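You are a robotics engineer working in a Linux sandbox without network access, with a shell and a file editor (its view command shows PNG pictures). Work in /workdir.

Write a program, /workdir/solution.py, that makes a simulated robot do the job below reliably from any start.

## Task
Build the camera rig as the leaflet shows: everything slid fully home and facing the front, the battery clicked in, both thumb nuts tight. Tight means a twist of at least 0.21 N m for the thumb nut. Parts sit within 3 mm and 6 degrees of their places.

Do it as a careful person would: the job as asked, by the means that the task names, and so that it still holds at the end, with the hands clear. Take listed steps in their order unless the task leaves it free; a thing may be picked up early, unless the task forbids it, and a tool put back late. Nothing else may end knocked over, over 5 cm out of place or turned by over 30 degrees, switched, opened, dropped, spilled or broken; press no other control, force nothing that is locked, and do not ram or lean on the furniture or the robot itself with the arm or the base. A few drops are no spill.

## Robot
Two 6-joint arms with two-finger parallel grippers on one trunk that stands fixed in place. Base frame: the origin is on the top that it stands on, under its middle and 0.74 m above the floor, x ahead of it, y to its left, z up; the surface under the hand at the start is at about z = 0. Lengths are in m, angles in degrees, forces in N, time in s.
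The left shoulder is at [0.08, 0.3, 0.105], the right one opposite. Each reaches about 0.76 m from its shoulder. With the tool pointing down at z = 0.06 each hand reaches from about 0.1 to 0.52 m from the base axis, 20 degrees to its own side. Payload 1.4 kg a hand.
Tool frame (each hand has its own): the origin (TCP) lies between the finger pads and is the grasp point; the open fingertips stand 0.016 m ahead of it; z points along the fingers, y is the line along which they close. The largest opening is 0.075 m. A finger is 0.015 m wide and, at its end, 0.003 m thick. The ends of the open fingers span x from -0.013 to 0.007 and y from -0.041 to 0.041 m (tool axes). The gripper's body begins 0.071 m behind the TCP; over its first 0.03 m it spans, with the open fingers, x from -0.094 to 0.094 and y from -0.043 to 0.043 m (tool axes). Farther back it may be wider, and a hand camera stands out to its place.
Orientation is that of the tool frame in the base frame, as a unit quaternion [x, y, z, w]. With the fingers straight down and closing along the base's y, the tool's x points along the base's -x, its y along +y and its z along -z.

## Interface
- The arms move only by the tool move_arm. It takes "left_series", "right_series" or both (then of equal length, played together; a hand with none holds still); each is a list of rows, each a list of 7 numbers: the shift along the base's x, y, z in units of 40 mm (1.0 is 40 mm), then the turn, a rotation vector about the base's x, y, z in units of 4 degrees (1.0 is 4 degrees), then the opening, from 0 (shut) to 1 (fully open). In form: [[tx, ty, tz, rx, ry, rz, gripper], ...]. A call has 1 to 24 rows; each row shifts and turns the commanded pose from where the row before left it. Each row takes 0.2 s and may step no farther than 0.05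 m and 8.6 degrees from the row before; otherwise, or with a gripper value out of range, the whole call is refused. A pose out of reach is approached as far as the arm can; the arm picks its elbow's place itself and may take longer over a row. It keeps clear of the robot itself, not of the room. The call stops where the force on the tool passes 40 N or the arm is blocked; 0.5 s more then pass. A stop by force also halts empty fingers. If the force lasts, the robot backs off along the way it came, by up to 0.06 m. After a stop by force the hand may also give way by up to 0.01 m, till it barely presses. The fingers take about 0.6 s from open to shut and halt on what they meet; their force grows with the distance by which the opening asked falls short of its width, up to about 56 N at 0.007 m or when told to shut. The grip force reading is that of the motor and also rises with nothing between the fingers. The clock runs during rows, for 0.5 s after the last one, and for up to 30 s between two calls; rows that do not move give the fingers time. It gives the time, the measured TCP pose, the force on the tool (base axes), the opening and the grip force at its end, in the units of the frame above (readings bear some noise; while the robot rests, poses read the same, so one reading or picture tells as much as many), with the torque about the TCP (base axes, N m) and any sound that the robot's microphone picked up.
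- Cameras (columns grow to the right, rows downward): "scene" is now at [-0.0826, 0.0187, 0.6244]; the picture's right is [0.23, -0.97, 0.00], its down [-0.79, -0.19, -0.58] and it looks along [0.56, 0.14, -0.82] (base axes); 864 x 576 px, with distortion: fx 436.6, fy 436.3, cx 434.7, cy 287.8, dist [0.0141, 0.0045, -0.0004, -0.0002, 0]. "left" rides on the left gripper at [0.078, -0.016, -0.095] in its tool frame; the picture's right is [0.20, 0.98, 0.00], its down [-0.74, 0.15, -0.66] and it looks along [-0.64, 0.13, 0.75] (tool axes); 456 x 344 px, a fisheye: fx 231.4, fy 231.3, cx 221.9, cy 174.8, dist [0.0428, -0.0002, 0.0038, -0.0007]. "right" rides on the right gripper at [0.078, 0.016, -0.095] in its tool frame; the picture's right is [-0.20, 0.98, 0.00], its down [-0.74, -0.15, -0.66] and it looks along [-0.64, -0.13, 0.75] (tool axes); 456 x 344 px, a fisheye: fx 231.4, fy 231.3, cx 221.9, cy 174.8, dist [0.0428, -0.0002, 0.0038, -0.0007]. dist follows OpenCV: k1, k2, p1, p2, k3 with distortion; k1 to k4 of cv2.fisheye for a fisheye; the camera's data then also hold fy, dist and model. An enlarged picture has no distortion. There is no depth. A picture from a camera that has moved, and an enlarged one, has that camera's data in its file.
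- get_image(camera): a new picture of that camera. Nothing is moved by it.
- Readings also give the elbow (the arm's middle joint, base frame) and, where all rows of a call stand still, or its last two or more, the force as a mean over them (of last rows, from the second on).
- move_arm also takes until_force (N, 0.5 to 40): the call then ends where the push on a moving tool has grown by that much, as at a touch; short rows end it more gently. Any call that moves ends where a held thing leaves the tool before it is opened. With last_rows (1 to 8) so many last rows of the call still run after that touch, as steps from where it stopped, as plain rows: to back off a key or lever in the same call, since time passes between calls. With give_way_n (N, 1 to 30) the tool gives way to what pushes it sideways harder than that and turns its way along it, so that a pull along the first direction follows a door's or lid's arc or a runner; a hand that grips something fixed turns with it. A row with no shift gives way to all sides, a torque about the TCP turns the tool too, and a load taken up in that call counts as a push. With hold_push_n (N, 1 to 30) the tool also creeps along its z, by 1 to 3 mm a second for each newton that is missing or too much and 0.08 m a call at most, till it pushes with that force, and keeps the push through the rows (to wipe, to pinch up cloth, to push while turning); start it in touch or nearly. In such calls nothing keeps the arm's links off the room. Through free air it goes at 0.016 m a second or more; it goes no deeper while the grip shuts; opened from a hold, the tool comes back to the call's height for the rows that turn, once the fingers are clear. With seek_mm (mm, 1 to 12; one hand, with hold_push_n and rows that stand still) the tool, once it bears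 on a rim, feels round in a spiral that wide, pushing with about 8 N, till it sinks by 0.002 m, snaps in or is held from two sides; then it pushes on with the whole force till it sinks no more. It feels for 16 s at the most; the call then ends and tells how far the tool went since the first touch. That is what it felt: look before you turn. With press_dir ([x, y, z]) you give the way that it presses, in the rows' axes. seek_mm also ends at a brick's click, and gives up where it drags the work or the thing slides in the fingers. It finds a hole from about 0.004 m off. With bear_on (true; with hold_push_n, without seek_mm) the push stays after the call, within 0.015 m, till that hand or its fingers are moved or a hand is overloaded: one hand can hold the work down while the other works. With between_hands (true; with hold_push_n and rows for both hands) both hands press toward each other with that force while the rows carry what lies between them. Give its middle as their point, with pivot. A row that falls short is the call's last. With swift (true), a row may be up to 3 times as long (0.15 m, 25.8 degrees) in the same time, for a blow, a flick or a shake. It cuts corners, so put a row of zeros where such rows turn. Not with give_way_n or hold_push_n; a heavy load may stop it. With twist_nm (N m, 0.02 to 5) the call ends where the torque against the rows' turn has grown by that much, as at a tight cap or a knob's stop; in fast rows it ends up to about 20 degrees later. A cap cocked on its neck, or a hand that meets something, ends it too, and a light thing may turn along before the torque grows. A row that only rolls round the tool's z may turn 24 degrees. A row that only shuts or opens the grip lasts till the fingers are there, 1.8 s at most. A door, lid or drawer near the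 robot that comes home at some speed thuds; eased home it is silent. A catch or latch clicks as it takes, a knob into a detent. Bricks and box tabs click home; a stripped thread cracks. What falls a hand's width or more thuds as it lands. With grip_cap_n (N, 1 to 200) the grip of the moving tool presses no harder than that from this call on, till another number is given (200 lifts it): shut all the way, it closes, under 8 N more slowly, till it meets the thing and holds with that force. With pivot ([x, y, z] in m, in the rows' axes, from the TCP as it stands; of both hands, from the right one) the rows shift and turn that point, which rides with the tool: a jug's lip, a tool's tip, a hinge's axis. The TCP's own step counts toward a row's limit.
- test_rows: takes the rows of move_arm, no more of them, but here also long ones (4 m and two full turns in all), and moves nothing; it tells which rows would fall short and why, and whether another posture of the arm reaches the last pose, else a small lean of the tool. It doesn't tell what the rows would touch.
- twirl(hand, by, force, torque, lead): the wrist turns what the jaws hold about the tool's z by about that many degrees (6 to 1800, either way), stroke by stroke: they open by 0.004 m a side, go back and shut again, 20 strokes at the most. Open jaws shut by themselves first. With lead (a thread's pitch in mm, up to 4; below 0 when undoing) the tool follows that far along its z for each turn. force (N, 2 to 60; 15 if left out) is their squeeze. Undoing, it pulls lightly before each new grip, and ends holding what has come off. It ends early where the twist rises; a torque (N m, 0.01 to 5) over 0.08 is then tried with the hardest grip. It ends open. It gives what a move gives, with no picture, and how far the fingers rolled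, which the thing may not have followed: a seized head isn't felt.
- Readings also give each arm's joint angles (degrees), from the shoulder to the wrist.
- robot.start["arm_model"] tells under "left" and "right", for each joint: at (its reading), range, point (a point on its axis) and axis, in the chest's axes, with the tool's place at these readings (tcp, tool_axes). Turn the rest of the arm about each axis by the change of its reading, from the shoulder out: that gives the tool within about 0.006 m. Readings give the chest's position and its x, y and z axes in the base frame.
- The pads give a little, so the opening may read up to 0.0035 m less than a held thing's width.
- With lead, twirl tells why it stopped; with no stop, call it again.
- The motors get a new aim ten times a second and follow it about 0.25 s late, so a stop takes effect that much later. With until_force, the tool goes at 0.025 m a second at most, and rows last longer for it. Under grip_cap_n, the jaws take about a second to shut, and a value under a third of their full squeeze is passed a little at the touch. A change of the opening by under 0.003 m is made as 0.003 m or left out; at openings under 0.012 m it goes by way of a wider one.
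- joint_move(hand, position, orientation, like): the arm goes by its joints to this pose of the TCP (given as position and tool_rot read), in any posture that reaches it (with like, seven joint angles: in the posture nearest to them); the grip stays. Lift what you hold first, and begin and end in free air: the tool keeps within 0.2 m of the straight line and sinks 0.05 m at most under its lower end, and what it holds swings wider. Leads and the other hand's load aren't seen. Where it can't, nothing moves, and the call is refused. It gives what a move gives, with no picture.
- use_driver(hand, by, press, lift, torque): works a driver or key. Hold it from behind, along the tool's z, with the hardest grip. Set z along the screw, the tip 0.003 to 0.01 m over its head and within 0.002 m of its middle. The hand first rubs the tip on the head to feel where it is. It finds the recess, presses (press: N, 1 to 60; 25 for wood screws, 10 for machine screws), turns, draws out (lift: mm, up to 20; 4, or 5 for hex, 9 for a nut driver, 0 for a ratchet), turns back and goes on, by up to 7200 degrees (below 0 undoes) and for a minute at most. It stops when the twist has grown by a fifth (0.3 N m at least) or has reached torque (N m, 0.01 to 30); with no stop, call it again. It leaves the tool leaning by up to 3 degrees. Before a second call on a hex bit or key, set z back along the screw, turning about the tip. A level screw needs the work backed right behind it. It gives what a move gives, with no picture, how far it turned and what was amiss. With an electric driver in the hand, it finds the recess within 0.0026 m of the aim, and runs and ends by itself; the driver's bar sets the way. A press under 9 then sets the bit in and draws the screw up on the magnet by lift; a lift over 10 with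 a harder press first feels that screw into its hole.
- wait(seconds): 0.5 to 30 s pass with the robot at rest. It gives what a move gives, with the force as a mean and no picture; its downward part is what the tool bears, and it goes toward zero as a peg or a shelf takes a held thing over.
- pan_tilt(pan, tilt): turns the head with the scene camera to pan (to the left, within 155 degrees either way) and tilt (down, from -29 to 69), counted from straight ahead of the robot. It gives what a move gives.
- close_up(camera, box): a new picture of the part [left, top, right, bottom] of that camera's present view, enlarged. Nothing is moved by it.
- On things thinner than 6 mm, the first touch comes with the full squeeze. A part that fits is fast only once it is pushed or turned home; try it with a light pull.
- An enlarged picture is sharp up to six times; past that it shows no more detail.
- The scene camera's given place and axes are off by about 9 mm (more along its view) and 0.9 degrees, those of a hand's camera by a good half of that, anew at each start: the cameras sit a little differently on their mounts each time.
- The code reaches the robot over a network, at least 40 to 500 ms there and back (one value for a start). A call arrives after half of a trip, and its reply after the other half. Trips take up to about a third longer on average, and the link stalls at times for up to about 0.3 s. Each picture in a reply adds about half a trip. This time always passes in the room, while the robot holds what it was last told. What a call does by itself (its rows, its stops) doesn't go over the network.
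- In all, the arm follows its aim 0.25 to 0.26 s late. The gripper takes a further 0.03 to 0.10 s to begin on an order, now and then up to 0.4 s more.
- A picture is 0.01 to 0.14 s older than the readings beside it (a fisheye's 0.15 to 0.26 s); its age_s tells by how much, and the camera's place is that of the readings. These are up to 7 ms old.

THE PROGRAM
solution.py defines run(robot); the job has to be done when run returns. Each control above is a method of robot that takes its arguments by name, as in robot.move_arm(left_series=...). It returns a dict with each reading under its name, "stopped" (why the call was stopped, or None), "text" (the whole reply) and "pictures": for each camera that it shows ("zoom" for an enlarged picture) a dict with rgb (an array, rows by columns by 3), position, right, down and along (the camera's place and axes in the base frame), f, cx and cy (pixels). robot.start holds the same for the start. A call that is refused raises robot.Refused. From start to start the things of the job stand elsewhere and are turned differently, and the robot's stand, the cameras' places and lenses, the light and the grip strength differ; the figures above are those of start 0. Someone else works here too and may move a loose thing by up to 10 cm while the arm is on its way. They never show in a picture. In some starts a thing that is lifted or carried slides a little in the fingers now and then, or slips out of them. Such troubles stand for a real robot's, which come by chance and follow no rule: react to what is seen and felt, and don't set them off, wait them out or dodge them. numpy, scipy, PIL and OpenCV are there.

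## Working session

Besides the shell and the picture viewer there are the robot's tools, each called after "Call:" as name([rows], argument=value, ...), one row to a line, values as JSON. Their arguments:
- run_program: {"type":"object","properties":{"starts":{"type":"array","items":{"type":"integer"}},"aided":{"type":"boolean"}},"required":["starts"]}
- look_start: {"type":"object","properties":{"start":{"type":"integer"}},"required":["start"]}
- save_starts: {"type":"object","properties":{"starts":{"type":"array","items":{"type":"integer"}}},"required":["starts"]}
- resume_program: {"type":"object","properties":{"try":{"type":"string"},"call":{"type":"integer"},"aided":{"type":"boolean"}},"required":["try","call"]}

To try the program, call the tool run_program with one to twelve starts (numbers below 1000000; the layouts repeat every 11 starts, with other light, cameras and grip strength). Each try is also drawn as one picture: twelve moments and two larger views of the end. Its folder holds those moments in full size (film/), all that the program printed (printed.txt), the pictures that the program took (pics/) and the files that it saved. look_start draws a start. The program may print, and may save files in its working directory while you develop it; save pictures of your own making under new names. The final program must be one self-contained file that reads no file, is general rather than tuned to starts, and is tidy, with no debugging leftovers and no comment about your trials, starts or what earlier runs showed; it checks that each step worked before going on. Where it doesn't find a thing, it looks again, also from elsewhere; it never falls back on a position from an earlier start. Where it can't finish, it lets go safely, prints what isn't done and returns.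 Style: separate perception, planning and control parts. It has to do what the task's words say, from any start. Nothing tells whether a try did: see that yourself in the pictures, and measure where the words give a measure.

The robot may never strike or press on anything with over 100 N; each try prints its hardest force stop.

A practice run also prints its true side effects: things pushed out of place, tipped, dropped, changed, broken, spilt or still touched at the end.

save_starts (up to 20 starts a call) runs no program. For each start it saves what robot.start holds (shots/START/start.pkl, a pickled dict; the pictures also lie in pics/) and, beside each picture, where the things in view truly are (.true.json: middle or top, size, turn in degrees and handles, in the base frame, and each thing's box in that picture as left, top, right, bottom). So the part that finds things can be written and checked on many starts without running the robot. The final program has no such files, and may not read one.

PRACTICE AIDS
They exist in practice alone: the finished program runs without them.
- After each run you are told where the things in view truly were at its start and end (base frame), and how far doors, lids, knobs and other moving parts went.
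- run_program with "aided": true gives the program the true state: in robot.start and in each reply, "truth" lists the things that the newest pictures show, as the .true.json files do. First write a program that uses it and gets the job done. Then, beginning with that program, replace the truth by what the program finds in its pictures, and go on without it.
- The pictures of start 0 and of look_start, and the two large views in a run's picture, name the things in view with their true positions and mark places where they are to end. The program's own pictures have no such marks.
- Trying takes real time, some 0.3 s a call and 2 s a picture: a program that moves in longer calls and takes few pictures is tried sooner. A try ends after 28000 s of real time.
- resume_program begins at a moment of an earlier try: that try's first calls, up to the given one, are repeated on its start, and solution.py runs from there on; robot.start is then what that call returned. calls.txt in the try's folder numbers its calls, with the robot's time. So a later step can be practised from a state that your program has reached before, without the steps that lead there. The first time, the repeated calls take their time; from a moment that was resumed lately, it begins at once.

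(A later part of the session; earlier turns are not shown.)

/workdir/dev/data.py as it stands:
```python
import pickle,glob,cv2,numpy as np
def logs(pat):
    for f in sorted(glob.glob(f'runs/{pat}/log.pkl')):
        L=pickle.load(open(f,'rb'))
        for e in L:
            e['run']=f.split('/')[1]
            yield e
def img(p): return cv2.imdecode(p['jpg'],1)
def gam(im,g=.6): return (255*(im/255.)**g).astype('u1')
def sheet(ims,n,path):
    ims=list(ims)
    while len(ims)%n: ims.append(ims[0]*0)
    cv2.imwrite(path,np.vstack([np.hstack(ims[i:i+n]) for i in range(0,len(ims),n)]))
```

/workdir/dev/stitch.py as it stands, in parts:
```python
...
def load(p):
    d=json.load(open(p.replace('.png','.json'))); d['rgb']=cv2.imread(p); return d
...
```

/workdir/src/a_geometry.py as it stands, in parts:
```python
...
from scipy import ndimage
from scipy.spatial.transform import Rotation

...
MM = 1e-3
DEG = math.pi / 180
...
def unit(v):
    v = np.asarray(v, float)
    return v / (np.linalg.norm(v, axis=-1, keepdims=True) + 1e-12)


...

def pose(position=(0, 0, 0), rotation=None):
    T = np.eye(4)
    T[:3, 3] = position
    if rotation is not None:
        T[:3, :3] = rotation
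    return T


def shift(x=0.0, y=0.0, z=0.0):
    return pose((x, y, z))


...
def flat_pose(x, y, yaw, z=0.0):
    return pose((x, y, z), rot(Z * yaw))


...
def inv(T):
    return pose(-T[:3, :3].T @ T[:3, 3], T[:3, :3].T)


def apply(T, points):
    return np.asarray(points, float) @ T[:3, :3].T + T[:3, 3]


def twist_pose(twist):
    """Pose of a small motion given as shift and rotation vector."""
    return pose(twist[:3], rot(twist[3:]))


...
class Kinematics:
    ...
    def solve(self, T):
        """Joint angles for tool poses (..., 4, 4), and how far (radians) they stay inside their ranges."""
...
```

View /workdir/out/a.png

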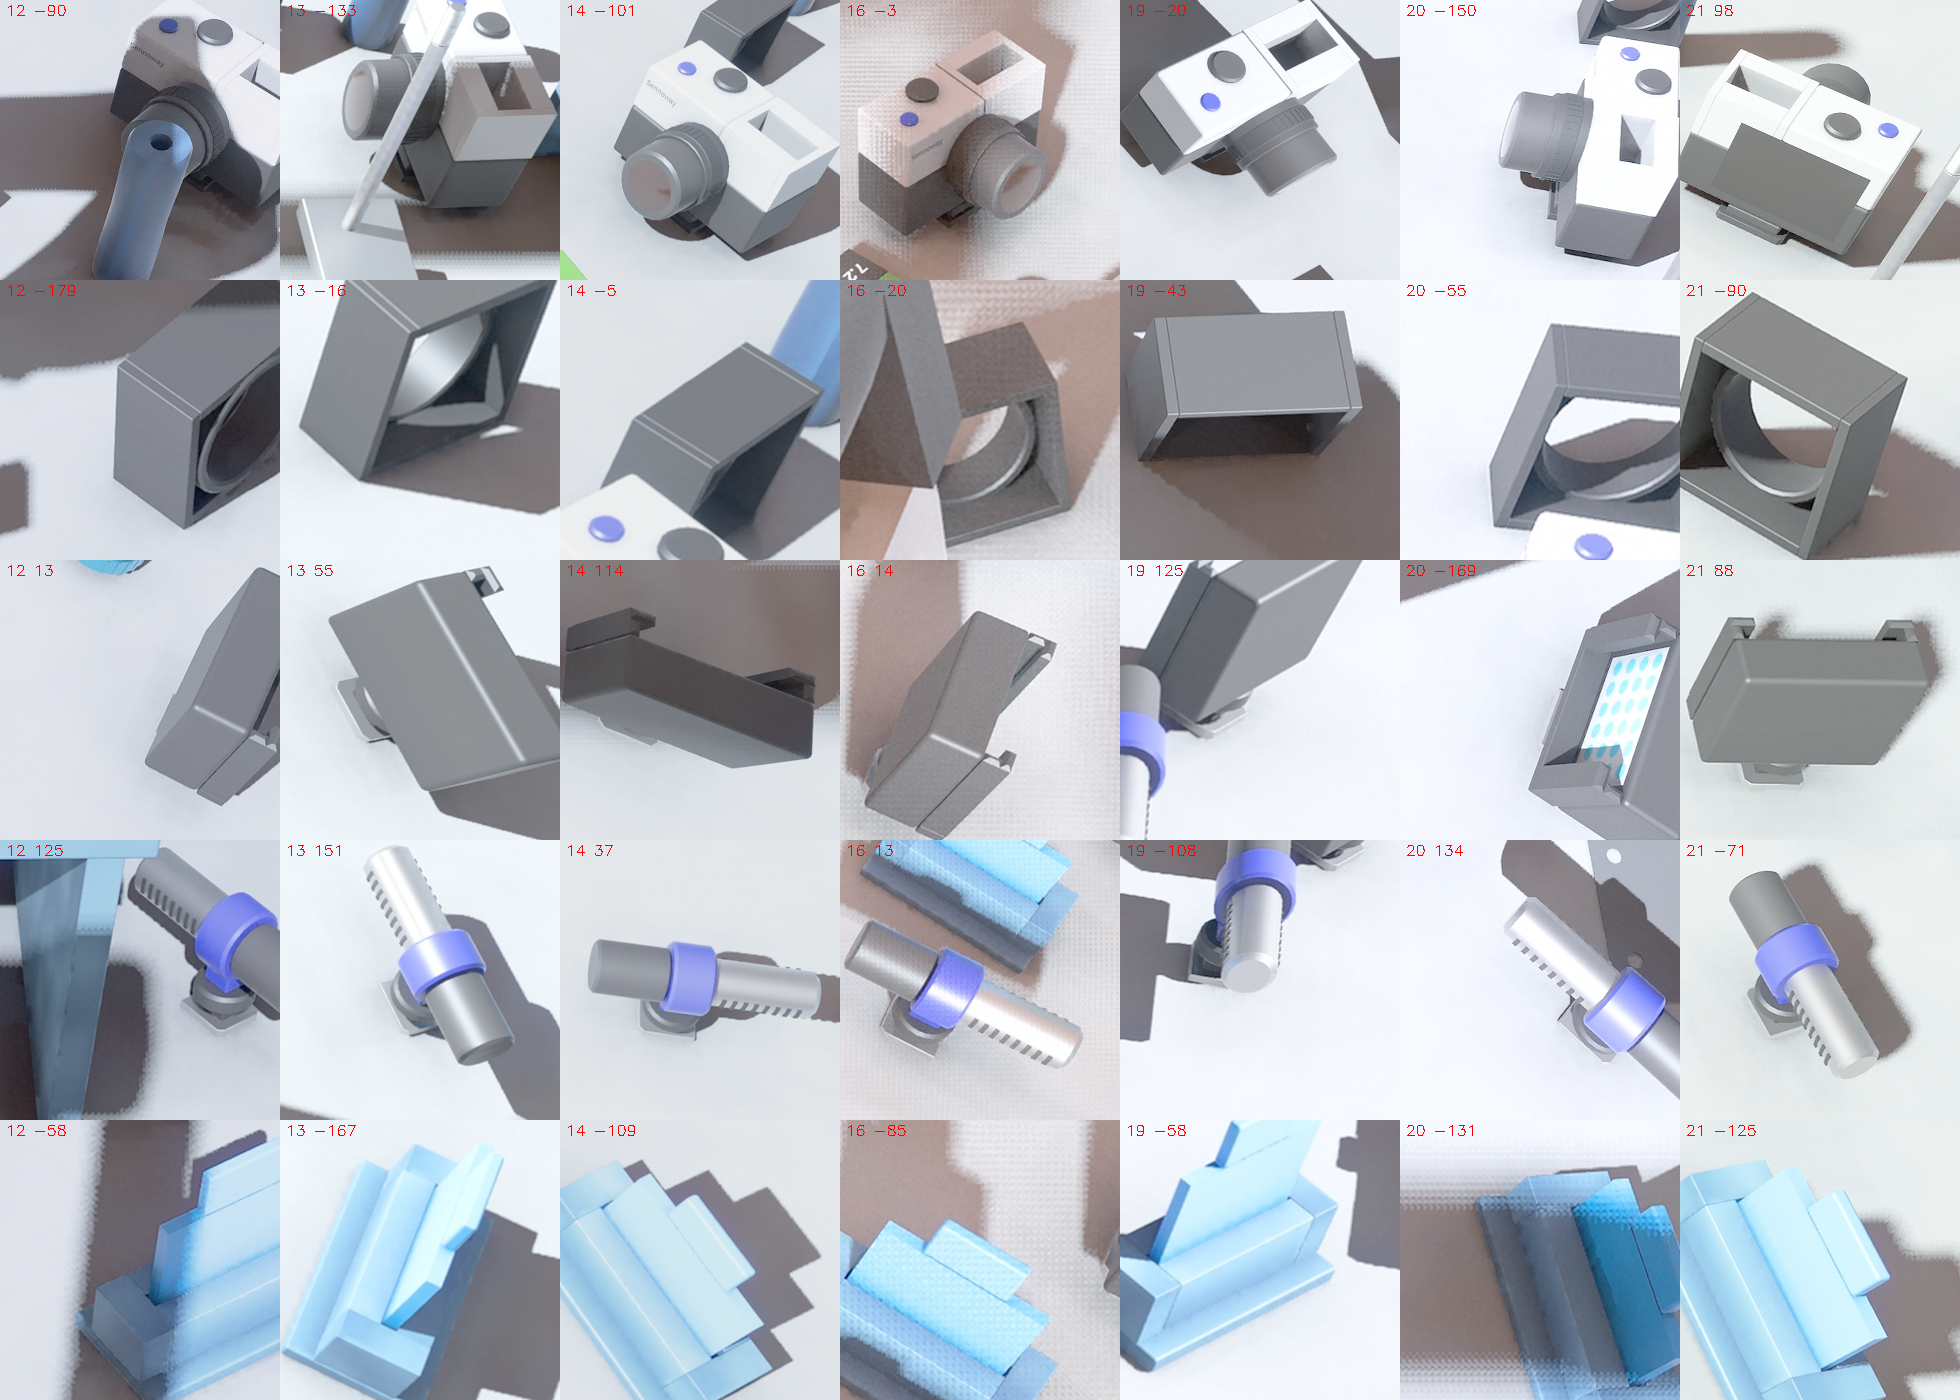

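```bash
cd /workdir; sed -i 's/return cv2.imdecode(p\[.jpg.\],1)/return cv2.imdecode(p["jpg"],1)[:,:,::-1].copy()/' dev/data.py
cat > src/b_solids.py <<'E'


# =====================================================================================
# Solids: the shapes that the parts are modelled from
# =====================================================================================

class Block:
    """The convex hull of some corners (mm), with a colour and rounded edges."""

    def __init__(self, corners, colour, bevel=0.4, drawn=True):
        self.corners = np.asarray(corners, float) * MM
        self.colour, self.bevel, self.drawn = colour, bevel * MM, drawn
        planes = ConvexHull(self.corners).equations
        self.planes = planes[np.unique(planes.round(5) + 0.0, axis=0, return_index=True)[1]]

    def distance(self, points):
        return (points @ self.planes[:, :3].T + self.planes[:, 3]).max(-1)

    def edges(self, step):
        """Points on the edges with their tangents and the normals of both faces."""
        on = np.abs(self.corners @ self.planes[:, :3].T + self.planes[:, 3]) < 1e-6
        for a, b in itertools.combinations(range(len(self.planes)), 2):
            ends = self.corners[on[:, a] & on[:, b]]
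            if len(ends) < 2 or self.planes[a, :3] @ self.planes[b, :3] > 0.95:
                continue
            tangent = unit(np.cross(self.planes[a, :3], self.planes[b, :3]))
            first, last = ends[np.argmin(ends @ tangent)], ends[np.argmax(ends @ tangent)]
            count = max(1, int(np.linalg.norm(last - first) / step + 0.01))
            points = first + ((np.arange(count) + 0.5) / count)[:, None] * (last - first)
            yield points, tangent, self.planes[a, :3], self.planes[b, :3]


class Drum:
    """A cylinder or tube (mm) between two points on its axis."""

    def __init__(self, start, end, radius, colour, bore=0.0, bevel=0.4, drawn=True):
        self.start, self.end = np.asarray(start, float) * MM, np.asarray(end, float) * MM
        self.radius, self.bore, self.bevel = radius * MM, bore * MM, bevel * MM
        self.colour, self.drawn = colour, drawn
        self.axis, self.length = unit(self.end - self.start), np.linalg.norm(self.end - self.start)
        self.u = unit(np.cross(self.axis, X if abs(self.axis[0]) < 0.9 else Y))
        self.v = np.cross(self.axis, self.u)
        ring = self.ring(12)[0] * self.radius * 1.03
        self.corners = np.vstack([self.start + ring, self.end + ring])

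    def ring(self, count):
        angle = (np.arange(count)[:, None] + 0.5) * 2 * math.pi / count
        return np.cos(angle) * self.u + np.sin(angle) * self.v, np.cos(angle) * self.v - np.sin(angle) * self.u

    def distance(self, points):
        along = (points - self.start) @ self.axis
        radial = np.linalg.norm(points - self.start - along[..., None] * self.axis, axis=-1)
        return np.maximum(np.maximum(-along, along - self.length), radial - self.radius)

    def edges(self, step):
        for radius, outward in ((self.radius, 1), (self.bore, -1)):
            if radius > 0:
                normals, tangents = self.ring(max(10, int(2 * math.pi * radius / step)))
                yield self.start + radius * normals, tangents, outward * normals, -self.axis
                yield self.end + radius * normals, tangents, outward * normals, self.axis

    def flanks(self, eye, step):
        """Points on the two straight outlines that the drum shows to an eye, and their normals."""
        toward = eye - self.start
        toward = toward - (toward @ self.axis) * self.axis
        share = self.radius / np.linalg.norm(toward)
        if share >= 1:
            return np.zeros((0, 3)), np.zeros((0, 3))
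        toward = unit(toward)
        sides = share * toward + np.outer([-1, 1], math.sqrt(1 - share ** 2) * np.cross(self.axis, toward))
        count = max(1, int(self.length / step + 0.01))
        line = self.start + ((np.arange(count) + 0.5) / count * self.length)[:, None] * self.axis
        normals = np.repeat(sides, count, 0)
        return np.tile(line, (2, 1)) + self.radius * normals, normals

    def cast(self, eye, rays):
        """Distances to the first hits of rays from one eye, and the normals there."""
        o = eye - self.start
        oa, ra = o @ self.axis, rays @ self.axis
        op, rp = o - oa * self.axis, rays - ra[:, None] * self.axis
        a, b = (rp * rp).sum(1) + 1e-12, rp @ op
        ra = np.where(np.abs(ra) < 1e-9, 1e-9, ra)
        ends = np.stack([-oa / ra, (self.length - oa) / ra])

        def crossing(radius):
            square = b * b - a * (op @ op - radius ** 2)
            root = np.sqrt(np.maximum(square, 0))
            return np.where(square > 0, (-b - root) / a, np.inf), (-b + root) / a

        enter, leave = crossing(self.radius)
        on_end = ends.min(0) > enter
        t, leave = np.maximum(enter, ends.min(0)), np.minimum(leave, ends.max(0))
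        sign = np.ones(len(rays))
        if self.bore > 0:
            hole_in, hole_out = crossing(self.bore)
            inside = (t > hole_in) & (t < hole_out)
            t, on_end, sign = np.where(inside, hole_out, t), on_end & ~inside, np.where(inside, -1, 1)
        hit = (t < leave) & (t > 0)
        radial = sign[:, None] * unit(op + np.where(hit, t, 0)[:, None] * rp)
        return np.where(hit, t, np.inf), np.where(on_end[:, None], -np.sign(ra)[:, None] * self.axis, radial)


def box(x, y, z, colour, bevel=0.4, drawn=True):
    """A block from its spans in mm; a single number stands for plus and minus that much."""
    spans = [(-s, s) if np.isscalar(s) else s for s in (x, y, z)]
    return Block(list(itertools.product(*spans)), colour, bevel, drawn)


def slab(outline, z, colour, bevel=0.4, drawn=True):
    """An upright prism on a convex outline."""
    return Block([(x, y, h) for x, y in outline for h in z], colour, bevel, drawn)


class Model:
    """A rigid thing made of solids."""

    STEP = 1.5 * MM

    def __init__(self, solids):
        self.blocks = [s for s in solids if isinstance(s, Block)]
        self.drums = [s for s in solids if isinstance(s, Drum)]
        self.solids = self.blocks + self.drums
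        self.colours = np.array([s.colour for s in self.solids], float)
        self.corners = np.vstack([s.corners for s in self.solids])
        self.low, self.high = self.corners.min(0), self.corners.max(0)
        self.centre = (self.low + self.high) / 2
        self.radius = np.linalg.norm(self.corners - self.centre, axis=1).max()
        self.planes = np.zeros((max([len(b.planes) for b in self.blocks] + [1]), len(self.blocks), 4), np.float32)
        for i, block in enumerate(self.blocks):
            self.planes[:, i] = np.resize(block.planes, (len(self.planes), 4))
        self._creases = None

    def distance(self, points):
        """A lower bound of the distance of points from the model; negative inside."""
        return np.min([s.distance(points) for s in self.solids], axis=0)

    def creases(self):
        if self._creases is None:
            rows = [np.zeros((0, 13))]
            for solid in self.solids:
                for points, *vectors in solid.edges(self.STEP) if solid.drawn else ():
                    rows.append(np.hstack([points] + [np.broadcast_to(v, points.shape) for v in vectors]
                                          + [np.full((len(points), 1), solid.bevel)]))
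            self._creases = np.vstack(rows)
        return self._creases

    def outline(self, eye):
        """Points where an eye may see an edge: on the sharp shape, on the rounded one, and their tangents."""
        rows = self.creases()
        points, tangents, one, two, bevel = rows[:, :3], rows[:, 3:6], rows[:, 6:9], rows[:, 9:12], rows[:, 12:]
        sight = eye - points
        sees_one, sees_two = (sight * one).sum(1) > 0, (sight * two).sum(1) > 0
        middle = unit(one + two)
        grazing = unit(np.cross(tangents, sight))
        grazing *= np.sign((grazing * middle).sum(1))[:, None]
        core = points - bevel * middle / np.maximum((middle * one).sum(1), 0.5)[:, None]
        rounded = core + bevel * np.where((sees_one & sees_two)[:, None], middle, grazing)
        keep = sees_one | sees_two
        found = [(points[keep], rounded[keep], tangents[keep])]
        for drum in self.drums:
            if drum.drawn:
                flank = drum.flanks(eye, self.STEP)[0]
                found.append((flank, flank, np.broadcast_to(drum.axis, flank.shape)))
        return [np.vstack(column) for column in zip(*found)]

    def cast(self, eye, rays):
        """First hits of rays from one eye: distances, normals and the solids' numbers."""
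        t, normals, which = np.full(len(rays), np.inf), np.zeros((len(rays), 3)), np.zeros(len(rays), int)
        toward = self.centre - eye
        near = np.flatnonzero(toward @ toward - np.maximum(rays @ toward, 0) ** 2 < self.radius ** 2)
        if not len(near):
            return t, normals, which
        rays, every = rays[near], np.arange(len(near))
        if self.blocks:
            slope = self.planes[..., :3] @ rays.T.astype(np.float32)
            slope[np.abs(slope) < 1e-9] = 1e-9
            cross = -(self.planes[..., :3] @ eye + self.planes[..., 3]).astype(np.float32)[..., None] / slope
            entering = np.where(slope < 0, cross, -np.inf)
            enter, leave = entering.max(0), np.where(slope > 0, cross, np.inf).min(0)
            enter[(enter >= leave) | (enter <= 0)] = np.inf
            block = enter.argmin(0)
            t[near], which[near] = enter[block, every], block
            normals[near] = self.planes[entering[:, block, every].argmax(0), block, :3]
        for i, drum in enumerate(self.drums):
            toward = (drum.start + drum.end) / 2 - eye
            close = toward @ toward - (rays @ toward) ** 2 < drum.radius ** 2 + drum.length ** 2 / 4
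            if close.any():
                hit, normal = drum.cast(eye, rays[close])
                first = hit < t[near[close]] + 1e-5
                index = near[close][first & np.isfinite(hit)]
                first &= np.isfinite(hit)
                t[index], normals[index], which[index] = hit[first], normal[first], len(self.blocks) + i
        return t, normals, which
E
sed -i 's/^from scipy.spatial.transform import Rotation/from scipy.spatial import ConvexHull\nfrom scipy.spatial.transform import Rotation/' src/a_geometry.py
cat runs/005_start1/pics/049_zoom.json; echo; cat runs/005_start1/pics/000_left.json
cat > dev/rect.py <<'E'
from data import *
def proj(c,P):
    p=P-c['position']; z=p@c['along']; return np.stack([p@c['right']/z*c['f']+c['cx'],p@c['down']/z*c['f']+c['cy']],-1)
def grid(im,a,b,s,step=10):
    for u in range(int(np.ceil(a[0]/step))*step,int(a[1])+1,step):
        x=int((u-a[0])*s); ov=im.copy(); cv2.line(ov,(x,0),(x,im.shape[0]),(0,255,255),1); im=cv2.addWeighted(ov,.3,im,.7,0); cv2.putText(im,str(u),(x-8,10),0,.35,(0,0,255),1)
    for v in range(int(np.ceil(b[0]/step))*step,int(b[1])+1,step):
        y=int((b[1]-v)*s); ov=im.copy(); cv2.line(ov,(0,y),(im.shape[1],y),(0,255,255),1); im=cv2.addWeighted(ov,.3,im,.7,0); cv2.putText(im,str(v),(0,y+4),0,.35,(0,0,255),1)
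    return im
def rect(c,T,axes,level,a,b,s,step=10,pj=None,im=None,g=.6):
    u,v=np.meshgrid(a[0]+np.arange(int((a[1]-a[0])*s))/s,b[1]-np.arange(int((b[1]-b[0])*s))/s)
    P=np.full(u.shape+(3,),float(level)); P[...,axes[0]]=u; P[...,axes[1]]=v
    P=P*1e-3@T[:3,:3].T+T[:3,3]
    uv=(pj(P) if pj else proj(c,P)).astype('f4')
    return grid(gam(cv2.remap(img(c) if im is None else im,uv[...,0],uv[...,1],cv2.INTER_CUBIC),g),a,b,s,step)
E
cat > dev/s2.py <<'E'
from rect import *
ims=[]
E=[e for e in logs('006_start14') if e['tag']!='wide']
for e in E:
    t=e['tag']
    if t['name']=='plate': T=np.eye(4); T[:3,3]=t['centre']; ims.append(rect(e['pic']['zoom'],T,(1,0),0,(-130,130),(-70,70),3.2))
for n,z,run in (('stand',42,12),('bar',10,12)):
  for e in logs(f'006_start{run}'):
    t=e['tag']
    if t!='wide' and n in t['name']:
        y=np.radians(t['yaw']); T=np.eye(4); T[:2,:2]=[[np.cos(y),-np.sin(y)],[np.sin(y),np.cos(y)]]; T[:2,3]=t['centre'][:2]
        ims.append(rect(e['pic']['zoom'],T,(0,1),z,(-130,130),(-70,70),3.2))
sheet(ims,2,'out/a.png')
E
python3 dev/s2.py
```

```text
{"position": [0.4091, 0.0673, 0.4492], "right": [0.2051, -0.0361, 0.978], "down": [-0.6157, 0.772, 0.1575], "along": [-0.7608, -0.6344, 0.1362], "f": 106.3, "cx": 227.8, "cy": 227.8, "age_s": 0.237}
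{"position": [0.3191, 0.2789, 0.2179], "right": [-0.2029, 0.9792, -0.005], "down": [0.7454, 0.1577, 0.6478], "along": [0.6351, 0.1277, -0.7618], "f": 231.4, "cx": 221.9, "cy": 174.8, "fy": 231.3, "dist": [0.0428, -0.0002, 0.0038, -0.0007], "model": "fisheye", "age_s": 0.22}
```

View /workdir/out/a.png

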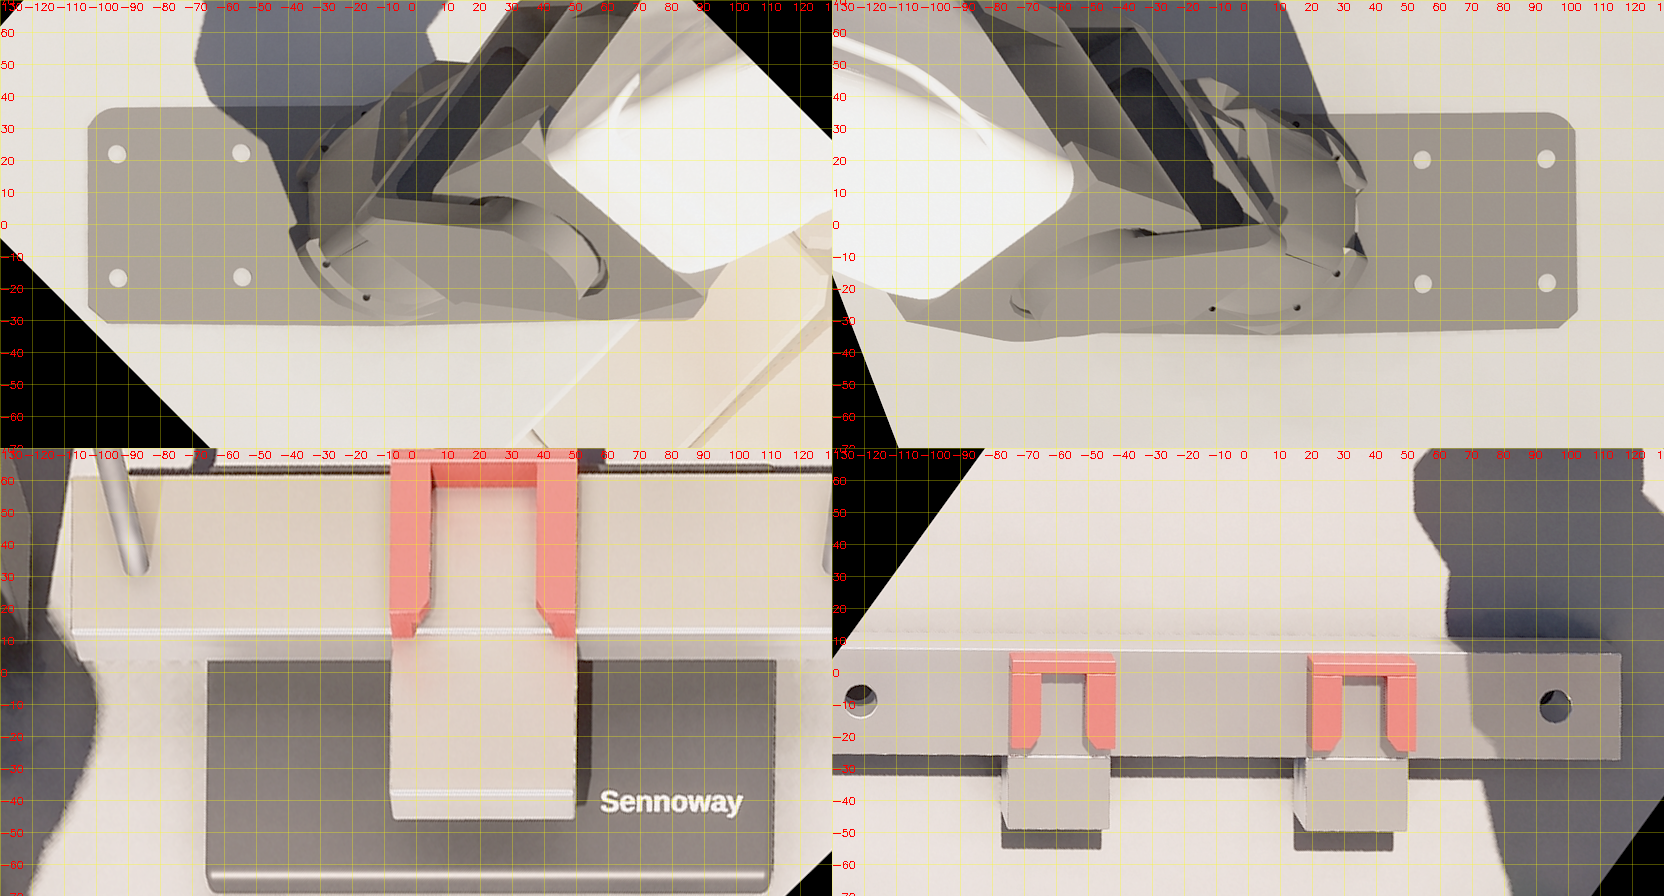

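```bash
cd /workdir; cat > src/d_vision.py <<'E'


# =====================================================================================
# Perception: fitting models to the edges in pictures
# =====================================================================================

class View:
    """A picture with its lens and with the camera's place as the robot gives it."""

    def __init__(self, picture, camera):
        self.camera, self.rgb = camera, np.asarray(picture["rgb"])
        axes = np.array([picture["right"], picture["down"], picture["along"]], float).T
        self.given = pose(picture["position"], Rotation.from_matrix(axes).as_matrix())
        self.f = float(picture["f"])
        self.scale = np.array([self.f, picture.get("fy", self.f)], float)
        self.centre = np.array([picture["cx"], picture["cy"]], float)
        self.lens, self.dist = picture.get("model"), picture.get("dist")
        self.size = np.array(self.rgb.shape[1::-1])
        self._levels = []

    def project(self, points):
        """Pixels of points given in the camera's own axes."""
        z = points[..., 2:]
        if self.lens == "fisheye":
            radius = np.linalg.norm(points[..., :2], axis=-1, keepdims=True) + 1e-12
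            angle = np.minimum(np.arctan2(radius, z), 1.5)
            flat = points[..., :2] / radius * angle * np.polyval([*self.dist[::-1], 1], angle ** 2)
        else:
            flat = points[..., :2] / np.maximum(z, 1e-3)
            if self.lens is not None:
                k1, k2, p1, p2, k3 = self.dist
                square = (flat ** 2).sum(-1, keepdims=True)
                skew = 2 * flat * (flat @ [p2, p1])[..., None] + square * [p2, p1]
                flat = flat * np.polyval([k3, k2, k1, 1], square) + skew
        return flat * self.scale + self.centre

    def shows(self, pixels, border=2.0):
        inside = ((pixels > border) & (pixels < self.size - 1 - border)).all(-1)
        if self.lens == "fisheye":
            inside &= np.linalg.norm(pixels - self.centre, axis=-1) < 1.08 * self.f - border
        return inside

    def level(self, n):
        """The picture's log colours, halved n times."""
        if not self._levels:
            self._levels.append(np.log(cv2.GaussianBlur(self.rgb.astype(np.float32), (0, 0), 0.7) + DARK_FLOOR))
        while len(self._levels) <= n:
            self._levels.append(cv2.pyrDown(self._levels[-1]))
        return self._levels[n]

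    def sample(self, pixels, n=0):
        """Log colours at pixels (..., 2) of the full picture."""
        at = (pixels / 2 ** n).astype(np.float32).reshape(len(pixels), -1, 2)
        found = cv2.remap(self.level(n), at, None, cv2.INTER_LINEAR, borderMode=cv2.BORDER_REPLICATE)
        return found.reshape(pixels.shape[:-1] + (3,))


DARK_FLOOR = 12.0


def trace(models, poses, eye, rays):
    """What rays from an eye hit first: distances, normals, log colours and the models' numbers."""
    t = np.where(rays[:, 2] < -1e-3, -(eye[2] + 0.3 * MM) / np.minimum(rays[:, 2], -1e-3), np.inf)
    normals, which = np.tile(Z, (len(rays), 1)), np.full(len(rays), -1)
    colours = np.where(t[:, None] < 1.2, np.array(TABLE_COLOUR, float), np.nan)
    for i, (model, T) in enumerate(zip(models, poses)):
        hit, normal, solid = model.cast((eye - T[:3, 3]) @ T[:3, :3], rays @ T[:3, :3])
        first = hit < t
        t[first], which[first] = hit[first], i
        normals[first], colours[first] = normal[first] @ T[:3, :3].T, model.colours[solid[first]]
    return t, normals, np.log(colours + DARK_FLOOR), which


class Edges:
    """The edge points of some models that one view should show."""

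    def __init__(self, view, camera, models, poses, wanted, spacing, limit=260):
        eye, to_camera = camera[:3, 3], inv(camera)
        found = [(np.zeros((0, 3)),) * 3 + (np.zeros(0, int), np.zeros(0))]
        for i in wanted:
            T = poses[i]
            sharp, points, tangents = models[i].outline(apply(inv(T), eye))
            sharp, points, tangents = apply(T, sharp), apply(T, points), tangents @ T[:3, :3].T
            local = apply(to_camera, points)
            pixels = view.project(local)
            length = np.linalg.norm(view.project(local + Model.STEP * tangents @ camera[:3, :3]) - pixels, axis=1)
            length *= view.shows(pixels, 4) & (local[:, 2] > 0.02)
            gap = max(spacing, length.sum() / (2 * limit))
            keep = np.flatnonzero(np.diff(np.floor(np.cumsum(np.minimum(length / gap, 1))), prepend=0) > 0)
            found.append((sharp[keep], points[keep], tangents[keep], np.full(len(keep), i),
                          Model.STEP * np.maximum(1, gap / length[keep])))
        sharp, points, tangents, body, span = [np.concatenate(column) for column in zip(*found)]
        distance = np.linalg.norm(sharp - eye, axis=1)
        rays = unit(sharp - eye)
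        across = unit(np.cross(rays, tangents))
        offset = across * (0.25 * MM / distance[:, None])
        t, normals, colours, which = [a.reshape((2, len(rays)) + a.shape[1:]) for a in
                                      trace(models, poses, eye, unit(np.vstack([rays + offset, rays - offset])))]
        slack = 0.5 * MM + 0.3 * MM / np.maximum(np.abs((normals * rays).sum(-1)), 0.06)
        step = colours[0] - colours[1]
        bend = (normals[0] * normals[1]).sum(1) < 0.9
        jump = np.minimum(t.max(0), 9) - np.minimum(t.min(0), 9) > 2 * MM + slack.max(0)
        paint = np.nan_to_num(np.abs(step).max(1), nan=1) > 0.2
        keep = ((t > distance - slack).all(0) & ((which == body) & (t < distance + slack)).any(0)
                & (bend | jump | paint))
        self.view, self.points, self.body, self.span = view, points[keep], body[keep], span[keep]
        self.step, self.distance, across = np.nan_to_num(step[keep]), distance[keep], across[keep]
        self.plain = (~paint & ~bend)[keep]
        local = apply(to_camera, self.points)
        self.pixels = view.project(local)
        slopes = np.stack([view.project(local + 1e-5 * axis) - self.pixels for axis in camera[:3, :3]], 2) / 1e-5
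        along = unit((slopes @ tangents[keep, :, None])[..., 0])
        self.normals = along[:, ::-1] * [1, -1]
        self.normals *= np.sign((self.normals * (slopes @ across[..., None])[..., 0]).sum(1))[:, None]
        self.gradient = (self.normals[:, None] @ slopes)[:, 0]

    def peaks(self, level, reach, count=5):
        """The picture's edges across each point: their offsets in pixels and how well they suit it (0 to 1)."""
        size = 2 ** level
        offsets = np.arange(-reach - 2, reach + 3) * size
        along = self.normals[:, ::-1] * [1, -1]
        pixels = (self.pixels[:, None, None] + offsets[:, None, None] * self.normals[:, None, None]
                  + (np.arange(-2, 3) * 1.3 * size)[:, None] * along[:, None, None])
        colours = self.view.sample(pixels, level)
        slope = colours[:, 2:] - colours[:, :-2]
        mean = slope.mean(2)
        light = mean.mean(2)
        expected_light = self.step.mean(1, keepdims=True)
        expected_hue = self.step - expected_light
        wrong_way = (np.abs(expected_light) > 0.7) & (light * expected_light < 0)
        grey = np.abs(light) * np.where(wrong_way, 0.15, 1.0)
        hue = np.maximum(((mean - light[..., None]) * unit(expected_hue)[:, None]).sum(2), 0)
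        coloured = np.linalg.norm(expected_hue, axis=1, keepdims=True) > 0.3
        strength = np.where(coloured, 0.8 * hue + 0.03 * grey, grey)
        skew = np.abs((colours[:, 1:-1, 3:] - colours[:, 1:-1, :2]).mean((2, 3))) * 0.5
        before, here, after = strength[:, :-2], strength[:, 1:-1], strength[:, 2:]
        weight = here ** 2 / (here ** 2 + 0.03 ** 2 + (1.5 * skew[:, 1:-1]) ** 2)
        weight *= 0.6 + 0.4 * here / (here + 0.15)
        weight *= (here > before) & (here >= after) & self.view.shows(pixels[:, 2:-2, 2], size)
        between = np.clip(0.5 * (before - after) / np.minimum(before - 2 * here + after, -1e-9), -0.5, 0.5)
        best = np.argsort(-weight, axis=1)[:, :count]
        return (np.take_along_axis(offsets[2:-2] + between * size, best, 1),
                np.take_along_axis(weight, best, 1))


class Fit:
    """Finds the unknowns that make models lie on the edges of pictures.

    place(x) gives the cameras' poses and the bodies' poses; x has a normal prior.
    Only the wanted bodies are fitted, the others just hide them.
    """

    def __init__(self, views, models, wanted, place, covariance, start=None):
        self.views, self.models, self.wanted, self.place = views, models, list(wanted), place
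        self.prior = np.linalg.inv(covariance)
        self.x = np.zeros(len(covariance)) if start is None else np.array(start, float)
        self.covariance = covariance
        self.random = np.random.default_rng(0)
        self.support, self.length, self.score = {}, {}, 0.0

    def motions(self):
        """Poses of cameras and bodies, and their twists per unknown."""
        cameras, poses = self.place(self.x)
        frames = np.array([*cameras, *poses])
        twists = np.zeros((len(frames), 6, len(self.x)))
        back = np.linalg.inv(frames)
        for k in range(len(self.x)):
            moved = self.place(self.x + 1e-6 * np.eye(len(self.x))[k])
            change = (np.array([*moved[0], *moved[1]]) - frames) @ back / 1e-6
            twists[:, :, k] = change[:, [0, 1, 2, 2, 0, 1], [3, 3, 3, 1, 2, 0]]
        return cameras, poses, twists[:len(cameras)], twists[len(cameras):]

    def measure(self, spread, spacing):
        """Edge candidates for all model points, searched as far as the covariance `spread` lets them stray."""
        cameras, poses, camera_twists, body_twists = self.motions()
        rows = []
        for view, camera, camera_twist in zip(self.views, cameras, camera_twists):
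            edges = Edges(view, camera, self.models, poses, self.wanted, spacing)
            if not len(edges.points):
                continue
            lever = np.hstack([edges.gradient, np.cross(edges.points, edges.gradient)])
            slopes = (lever[:, None] @ (body_twists[edges.body] - camera_twist))[:, 0]
            stray = 2.5 * np.percentile(np.sqrt(((slopes @ spread) * slopes).sum(1)), 85) + 3
            level = int(np.clip(np.ceil(np.log2(stray / 22)), 0, 3))
            offsets, weights = edges.peaks(level, int(min(stray / 2 ** level, 30)) + 1, 6)
            per_metre = np.linalg.norm(edges.gradient, axis=1)
            noise = np.hypot(0.8 * 2 ** level, 0.25 * MM * per_metre)
            worth = np.minimum(edges.span / (6 * MM), 1) * np.where(edges.plain, 0.4, 1.0)
            rows.append((slopes / noise[:, None], offsets / noise[:, None], weights, worth, edges.body, edges.span))
        return [np.concatenate(column) for column in zip(*rows)] if rows else None

    def search(self, slopes, offsets, weights, worth, spread):
        """The best step within the spread, by sifting random steps."""
        pick = self.random.permutation(len(slopes))[:350]
        share = worth[pick] * worth.sum() / worth[pick].sum()
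        slopes, half = slopes[pick].astype(np.float32), 80
        grid = np.arange(-half, half + 1) / 2
        row = (np.arange(len(pick)) * len(grid) + half)[None]
        root = np.linalg.cholesky(spread + 1e-14 * np.eye(len(spread)))
        steps = self.random.normal(size=(2500, len(spread))) @ root.T * 1.1
        for width, stride in ((2.2, 0.45), (1.8, 0.3), (1.5, 0.2), (1.3, 0.12), (1.1, 0.07), (1.0, 0.04)):
            table = (weights[pick, :, None] * np.exp(-0.5 * ((grid - offsets[pick, :, None]) / width) ** 2)).max(1)
            table = (np.log(0.25 + table) * share[:, None]).astype(np.float32).ravel()
            index = np.clip(np.rint(2 * steps.astype(np.float32) @ slopes.T), -half, half).astype(np.int32)
            total = self.x + steps
            value = table[index + row].sum(1) - 0.5 * ((total @ self.prior) * total).sum(1)
            best = steps[np.argsort(-value)[:40]]
            fresh = self.random.normal(size=(800, len(spread))) @ root.T * stride * self.random.uniform(0.2, 1, (800, 1))
            mates = best[self.random.integers(0, 40, (2, 800))]
            fresh += (mates[0] - mates[1]) * self.random.uniform(0, 0.8, (800, 1))
            steps = np.vstack([best, np.tile(best, (20, 1)) + fresh])
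        return best[0]

    def settle(self, step, slopes, offsets, weights, worth, body, span):
        for width in (2.0, 1.6, 1.3, 1.1, 1.0, 1.0, 1.0):
            near = weights * np.exp(-0.5 * ((offsets - (slopes @ step)[:, None]) / width) ** 2)
            trust = near / (near.sum(1, keepdims=True) + 0.25) * worth[:, None]
            information = slopes.T @ (slopes * trust.sum(1)[:, None]) + self.prior
            step = np.linalg.solve(information, slopes.T @ (trust * offsets).sum(1) - self.prior @ self.x)
        self.x, self.covariance = self.x + step, np.linalg.inv(information)
        match = near.max(1)
        for i in self.wanted:
            mine = body == i
            self.length[i] = span[mine].sum()
            self.support[i] = (match * worth)[mine].sum() / (worth[mine].sum() + 1e-9)
        self.score = (np.log(0.25 + match) * worth).sum() / worth.sum() - math.log(0.25)

    def run(self, spread=None, searches=2, spacing=5.0):
        spread = self.covariance if spread is None else spread
        for round_ in range(searches + 2):
            found = self.measure(spread, spacing)
            if found is None:
                self.support, self.length = {i: 0.0 for i in self.wanted}, {i: 0.0 for i in self.wanted}
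                break
            step = self.search(*found[:4], spread) if round_ < searches else np.zeros(len(self.x))
            self.settle(step, *found)
            narrowed = spread / 9 + self.covariance
            spread = narrowed if round_ + 1 < searches else 2 * self.covariance
        return self
E
cat > dev/shapes.py <<'E'
# parametric versions of the models, for measuring
TABLE_COLOUR=(205,200,200)
DARK,GREY,WHITE,RED=(62,62,64),(175,172,175),(215,215,220),(215,70,62)
GREEN,BLUE,ORANGE,WOOD,BRASS,PINE=(75,190,110),(105,150,210),(235,160,65),(190,115,65),(185,145,45),(205,155,95)
class P(dict):
    __getattr__=dict.__getitem__
def plate(p):
    s=[]
    for sg in(1,-1):
        s.append(slab([(60+x,sg*y) for x,y in((-p.w,300),(p.w,300),(p.w,p.e+5),(p.w-5,p.e),(-p.w+5,p.e),(-p.w,p.e+5))],(-1,p.z),(125,120,118),0))
        s+=[Drum((60+x,sg*y,-1),(60+x,sg*y,p.z+.01),p.r,TABLE_COLOUR,bevel=0) for x in(-20,20) for y in(210,250)]
        s.append(Drum((60,sg*300,0),(60,sg*300,160),46,DARK,drawn=False))
    return Model(s)
def shoe(cx,z,w,gap,slot,y0,y1,yb,h,lip,c):
    s=[box((cx-w,cx+w),(y1,yb),(z,z+h),RED)]
    for g in(1,-1):
        s.append(slab([(cx+g*x,y) for x,y in((w,y0),(w,y1),(gap,y1),(gap,y0+c),(gap+c,y0))],(z+lip,z+h),RED))
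        s.append(box(sorted((cx+g*slot,cx+g*w)),(y0,y1),(z,z+lip),RED))
    return s
def stand(p):
    s=[box(p.bw,65,(0,p.bh),DARK,1.5),box(125,(p.y0,p.y1),(p.z0,p.z1),GREY,.7),box(p.tw,(p.ty,p.y0),(p.z0,p.z1),GREY,.7),
       Drum((0,p.ry,p.bh),(0,p.ry,p.z0),14,DARK,drawn=False)]
    s+=shoe(0,p.z1,p.sw,p.gap,p.slot,p.sy0,p.sy1,p.syb,p.sh,p.lip,p.c)
    s+=[Drum((g*p.rx,p.ry,p.z1),(g*p.rx,p.ry,164),p.rr,GREY,bevel=.7) for g in(1,-1)]
    return Model(s)
def bar(p):
    s=[box(125,(p.y0,27),(0,p.z1),GREY,.5)]
    for g in(1,-1):
        s+=[box((g*p.sx-p.tw,g*p.sx+p.tw),(-27,p.y0),(0,p.z1),GREY,.5),Drum((g*p.rx,p.ry,-.02),(g*p.rx,p.ry,p.z1+.02),p.hr,(110,110,110),bevel=0)]
        s+=shoe(g*p.sx,p.z1,p.sw,p.gap,p.slot,p.sy0,p.sy1,p.syb,p.sh,p.lip,p.c)
    return Model(s)
def camera(p):
    L=lambda a,b,r,c,**k:Drum((p.lx,a,p.lz),(p.lx,b,p.lz),r,c,**k)
    s=[box(50,(p.y0,p.y1),(p.z0,p.zm),DARK,1),box((-50,p.sx0),(p.y0,p.y1),(p.zm,p.z1),WHITE,1),box((p.sx1,50),(p.y0,p.y1),(p.zm,p.z1),WHITE,.5),
       box((p.sx0,p.sx1),(p.y0,p.sy0),(p.zm,p.z1),WHITE,.5),box((p.sx0,p.sx1),(p.sy1,p.y1),(p.zm,p.z1),WHITE,.5),
       L(-39,p.ly,p.lr,(105,105,108),bevel=1),L(p.ly,p.y0,p.lr2,DARK,bevel=1),
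       Drum((p.dx,p.dy,p.z1),(p.dx,p.dy,70),p.dr,DARK),Drum((p.bx,p.by,p.z1),(p.bx,p.by,p.z1+2),p.br,RED),
       box((p.cx0,p.cx1),(p.y1,p.y1+.6),(p.cz0,p.cz1),DARK,0),
       box(p.fw,(p.fy0,p.fy1),(0,p.fh),DARK,.5),box(p.nw,(p.fy0+2,p.fy1-2),(p.fh,p.z0),DARK,drawn=False)]
    return Model(s)
def hood(p):
    s=[box(sorted((g*28,g*(28-p.t))),15,(0,50),DARK) for g in(1,-1)]+[box(28-p.t,15,z,DARK) for z in((0,p.t2),(50-p.t2,50))]
    return Model(s+[Drum((0,p.y0,25),(0,p.y1,25),p.r,DARK,bore=p.b)])
def foot(p,y):
    w,d,c=p.fw,p.fd,2
    return [slab([(g*a,y+k*b) for a,b in((w,d-c),(w-c,d)) for g in(1,-1) for k in(1,-1)],(0,p.fh),(150,150,150),.3),
            Drum((0,y,p.fh),(0,y,p.k0),5.5,DARK,drawn=False),Drum((0,y,p.k0),(0,y,p.k1),p.kr,DARK)]
def light(p):
    s=[box(p.w,(p.y0,13.5),(p.z0,p.z1),DARK,1.5),box(p.pw,(p.y0-.3,p.y0),(p.pz0,p.pz1),(225,215,180),0),box(p.w2,(-13.5,p.y0),(p.rz0,p.fz),DARK)]
    for g in(1,-1):
        s+=[box(sorted((g*p.sw,g*p.w2)),(-13.5,p.y0),(p.fz,p.rz),DARK),box(sorted((g*p.lw,g*p.sw)),(-13.5,p.ly),(p.fz,p.rz),DARK)]
    return Model(s+foot(p,p.fy))
def mic(p):
    D=lambda a,b,r,c,**k:Drum((0,a,p.z),(0,b,p.z),r,c,**k)
    return Model([D(-42,p.y0,p.r0,GREY,bevel=1),D(p.y0,p.y1,13.5,RED,bevel=1),D(p.y1,42,p.r1,(85,85,88),bevel=1),box(4,(p.fy-5,p.fy+5),(p.k1,p.z-11),RED,drawn=False)]+foot(p,p.fy))
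def foam(p):
    return Model([Drum((0,p.y0,15.2),(0,26,15.2),p.r,BLUE,bore=p.b,bevel=1),Drum((0,-26,15.2),(0,p.y0,15.2),p.r,BLUE,bevel=p.bv)])
def filt(p):
    return Model([box(25,p.t,(0,p.h),ORANGE),box(p.w,2,(p.h2,58),ORANGE,.7)])
def holder(p):
    s=[box(36,20,(0,p.h),PINE,.7)]
    for g in(1,-1): s+=[box(p.w,sorted((g*p.g,g*p.d)),(p.h,22),PINE,.7),box(sorted((g*p.gw,g*p.w)),p.g,(p.h,22),PINE,.7)]
    return Model(s)
def battery(p):
    return Model([box(p.w,p.d,(0,p.h),DARK,.7),box(17,8,(p.h,43),GREEN,p.bv)])
def grip(p):
    return Model([Drum((0,0,0),(0,0,95),p.r,WOOD,bore=p.b,bevel=p.bv)])
def nut(p):
    return Model([Drum((0,0,p.h),(0,0,15),p.r,BRASS,bore=p.b,bevel=p.bv),Drum((0,0,0),(0,0,p.h),p.r2,BRASS,bore=p.b)])
BUILD=dict(plate=plate,stand=stand,bar=bar,camera=camera,hood=hood,light=light,microphone=mic,windshield=foam,filter=filt,holder=holder,battery=battery,grip=grip,nut=nut)
F=dict(fw=10,fd=10,fh=3,k0=9,k1=14,kr=9)
PAR=dict(plate=P(w=35,e=200,z=.1,r=3),
 stand=P(bw=90,bh=10,y0=-4,y1=44,z0=34,z1=42,tw=28,ty=-54,ry=18,rx=105,rr=4,sw=28,gap=16,slot=21,sy0=-4,sy1=42,syb=46,sh=8,lip=4.5,c=4),
 bar=P(y0=-5,z1=10,sx=46,tw=16,rx=105,ry=11,hr=5,sw=16,gap=7,slot=11,sy0=-3,sy1=21,syb=25,sh=8,lip=4,c=3),
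 camera=P(y0=-7,y1=35,z0=10,zm=42,z1=66,sx0=10,sx1=45,sy0=5,sy1=23,lx=0,lz=38,ly=-21,lr=19,lr2=22,dx=-17,dy=16,dr=8,bx=-36,by=10,br=4.5,cx0=-38,cx1=28,cz0=14,cz1=56,fw=20,fy0=-5,fy1=39,fh=4,nw=14),
 hood=P(t=3,t2=3,y0=0,y1=15,r=22,b=19.5),
 light=P(w=28,w2=29,y0=-4,z0=16,z1=60,pw=22,pz0=22,pz1=55,rz0=16,fz=19,rz=58,sw=26,lw=22,ly=-10,fy=3,**F),
 microphone=P(z=34.5,y0=2,y1=16,r0=9.5,r1=10.5,fy=9,**F),
 windshield=P(y0=-20,r=15.2,b=10,bv=3),filter=P(t=1.5,h=46,h2=44,w=13),holder=P(h=5,w=31,g=2.5,d=10,gw=26),
 battery=P(w=17,d=8,h=30,bv=1.2),grip=P(r=15,b=5,bv=1.5),nut=P(h=5,r=14,r2=9,b=4,bv=.8))
import json,os
if os.path.exists('dev/par.json'):
    for k,v in json.load(open('dev/par.json')).items(): PAR[k].update({a:b for a,b in v.items() if a in PAR[k]})
def savepar(): json.dump(PAR,open('dev/par.json','w'))
E
cat > dev/env.py <<'E'
import os
os.environ['OPENBLAS_NUM_THREADS']='1'
for f in ('src/a_geometry.py','src/b_solids.py','src/d_vision.py','dev/shapes.py'): exec(compile(open(f).read(),f,'exec'))
from rect import *
import time,sys
np.set_printoptions(precision=2,suppress=True,linewidth=170)
def mkview(p,cam):
    return View(dict(p,rgb=cv2.imdecode(p['jpg'],1)),cam)
def overlay(view,cam,models,poses,wanted,crop=True,size=380,g=.6):
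    im=gam(view.rgb[:,:,::-1],g).copy(); e=Edges(view,cam,models,poses,wanted,3,2000)
    if not len(e.pixels): return np.zeros((size,size,3),'u1')
    lo,hi=e.pixels.min(0),e.pixels.max(0); c=(lo+hi)/2; w=(hi-lo).max()*1.15+10
    if not crop: c=view.size/2; w=view.size.max()
    s=size/w; M=np.array([[s,0,size/2-c[0]*s],[0,s,size/2-c[1]*s]])
    if s<.8: im=cv2.GaussianBlur(im,(0,0),.4/s)
    im=cv2.warpAffine(im,M,(size,size),flags=cv2.INTER_CUBIC)
    for p in e.pixels*s+M[:,2]:
        x,y=int(round(p[0])),int(round(p[1]))
        if 0<=x<size and 0<=y<size: im[y,x]=(255,0,255)
    return im
def truepose(t):
    n=t['name'].split()[-1]; T=flat_pose(*t['centre'][:2],t['yaw']*DEG,.005 if n=='filter' else 0)
    return n,T
E
cat > dev/cal1.py <<'E'
exec(open('dev/env.py').read())
M={k:BUILD[k](PAR[k]) for k in BUILD}
out={}
for run in sorted(glob.glob('runs/006*')):
    run=run.split('/')[1]; E=[e for e in logs(run) if e['tag']!='wide']
    views=[mkview(e['pic']['zoom'],'scene') for e in E]
    names=['plate']; poses=[np.eye(4)]
    for e in E:
        t=e['tag']
        if t['name']=='plate' or t.get('tilt'): continue
        n,T=truepose(t); names.append(n); poses.append(T)
        if n=='filter': names.append('holder'); poses.append(shift(z=-.005)@T)
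    models=[M[n] for n in names]
    t0=time.time()
    want=[i for i,n in enumerate(names) if n in('plate','grip','nut','hood','bar','windshield')]
    f=Fit(views,models,want,lambda x:([v.given@twist_pose(x) for v in views],poses),np.diag([.006,.006,.012,.012,.012,.012])**2).run(searches=3)
    x0=f.x
    print(run,f.x[:3]*1e3,f.x[3:]/DEG,{names[i]:round(f.support[i],2) for i in want},round(time.time()-t0,1))
    out[run]=x0
pickle.dump(out,open('dev/cal1.pkl','wb'))
E
python3 dev/cal1.py 2>&1 | sed 's/np.float64//g'
```

```text
006_start12 [-8.15  5.71 20.61] [ 0.18 -0.99 -0.09] {'plate': (0.64), 'hood': (0.44), 'grip': (0.36), 'bar': (0.28), 'nut': (0.38), 'windshield': (0.23)} 1.4
006_start13 [-2.29 -4.96 14.78] [-0.98  0.34  0.28] {'plate': (0.47), 'hood': (0.48), 'grip': (0.26), 'bar': (0.36), 'windshield': (0.31), 'nut': (0.34)} 1.2
006_start14 [-10.43  -4.37 -18.07] [-0.1   0.39 -0.64] {'plate': (0.63), 'hood': (0.42), 'grip': (0.25), 'bar': (0.28), 'windshield': (0.19), 'nut': (0.53)} 1.1
006_start16 [ 6.69 -0.47  0.22] [ 0.5   0.18 -0.7 ] {'plate': (0.5), 'hood': (0.28), 'grip': (0.19), 'bar': (0.32), 'windshield': (0.24), 'nut': (0.33)} 1.1
006_start19 [3.9  4.14 9.98] [-0.66  0.47  0.27] {'plate': (0.52), 'hood': (0.52), 'grip': (0.45), 'bar': (0.33), 'windshield': (0.3), 'nut': (0.51)} 1.0
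006_start20 [-10.7    3.38   4.45] [ 0.81 -0.77  0.28] {'plate': (0.65), 'hood': (0.58), 'grip': (0.28), 'bar': (0.34), 'windshield': (0.19), 'nut': (0.44)} 1.1
006_start21 [ 5.13  2.98 10.08] [0.59 0.39 0.41] {'plate': (0.65), 'hood': (0.51), 'grip': (0.26), 'bar': (0.34), 'windshield': (0.18), 'nut': (0.57)} 1.0
```

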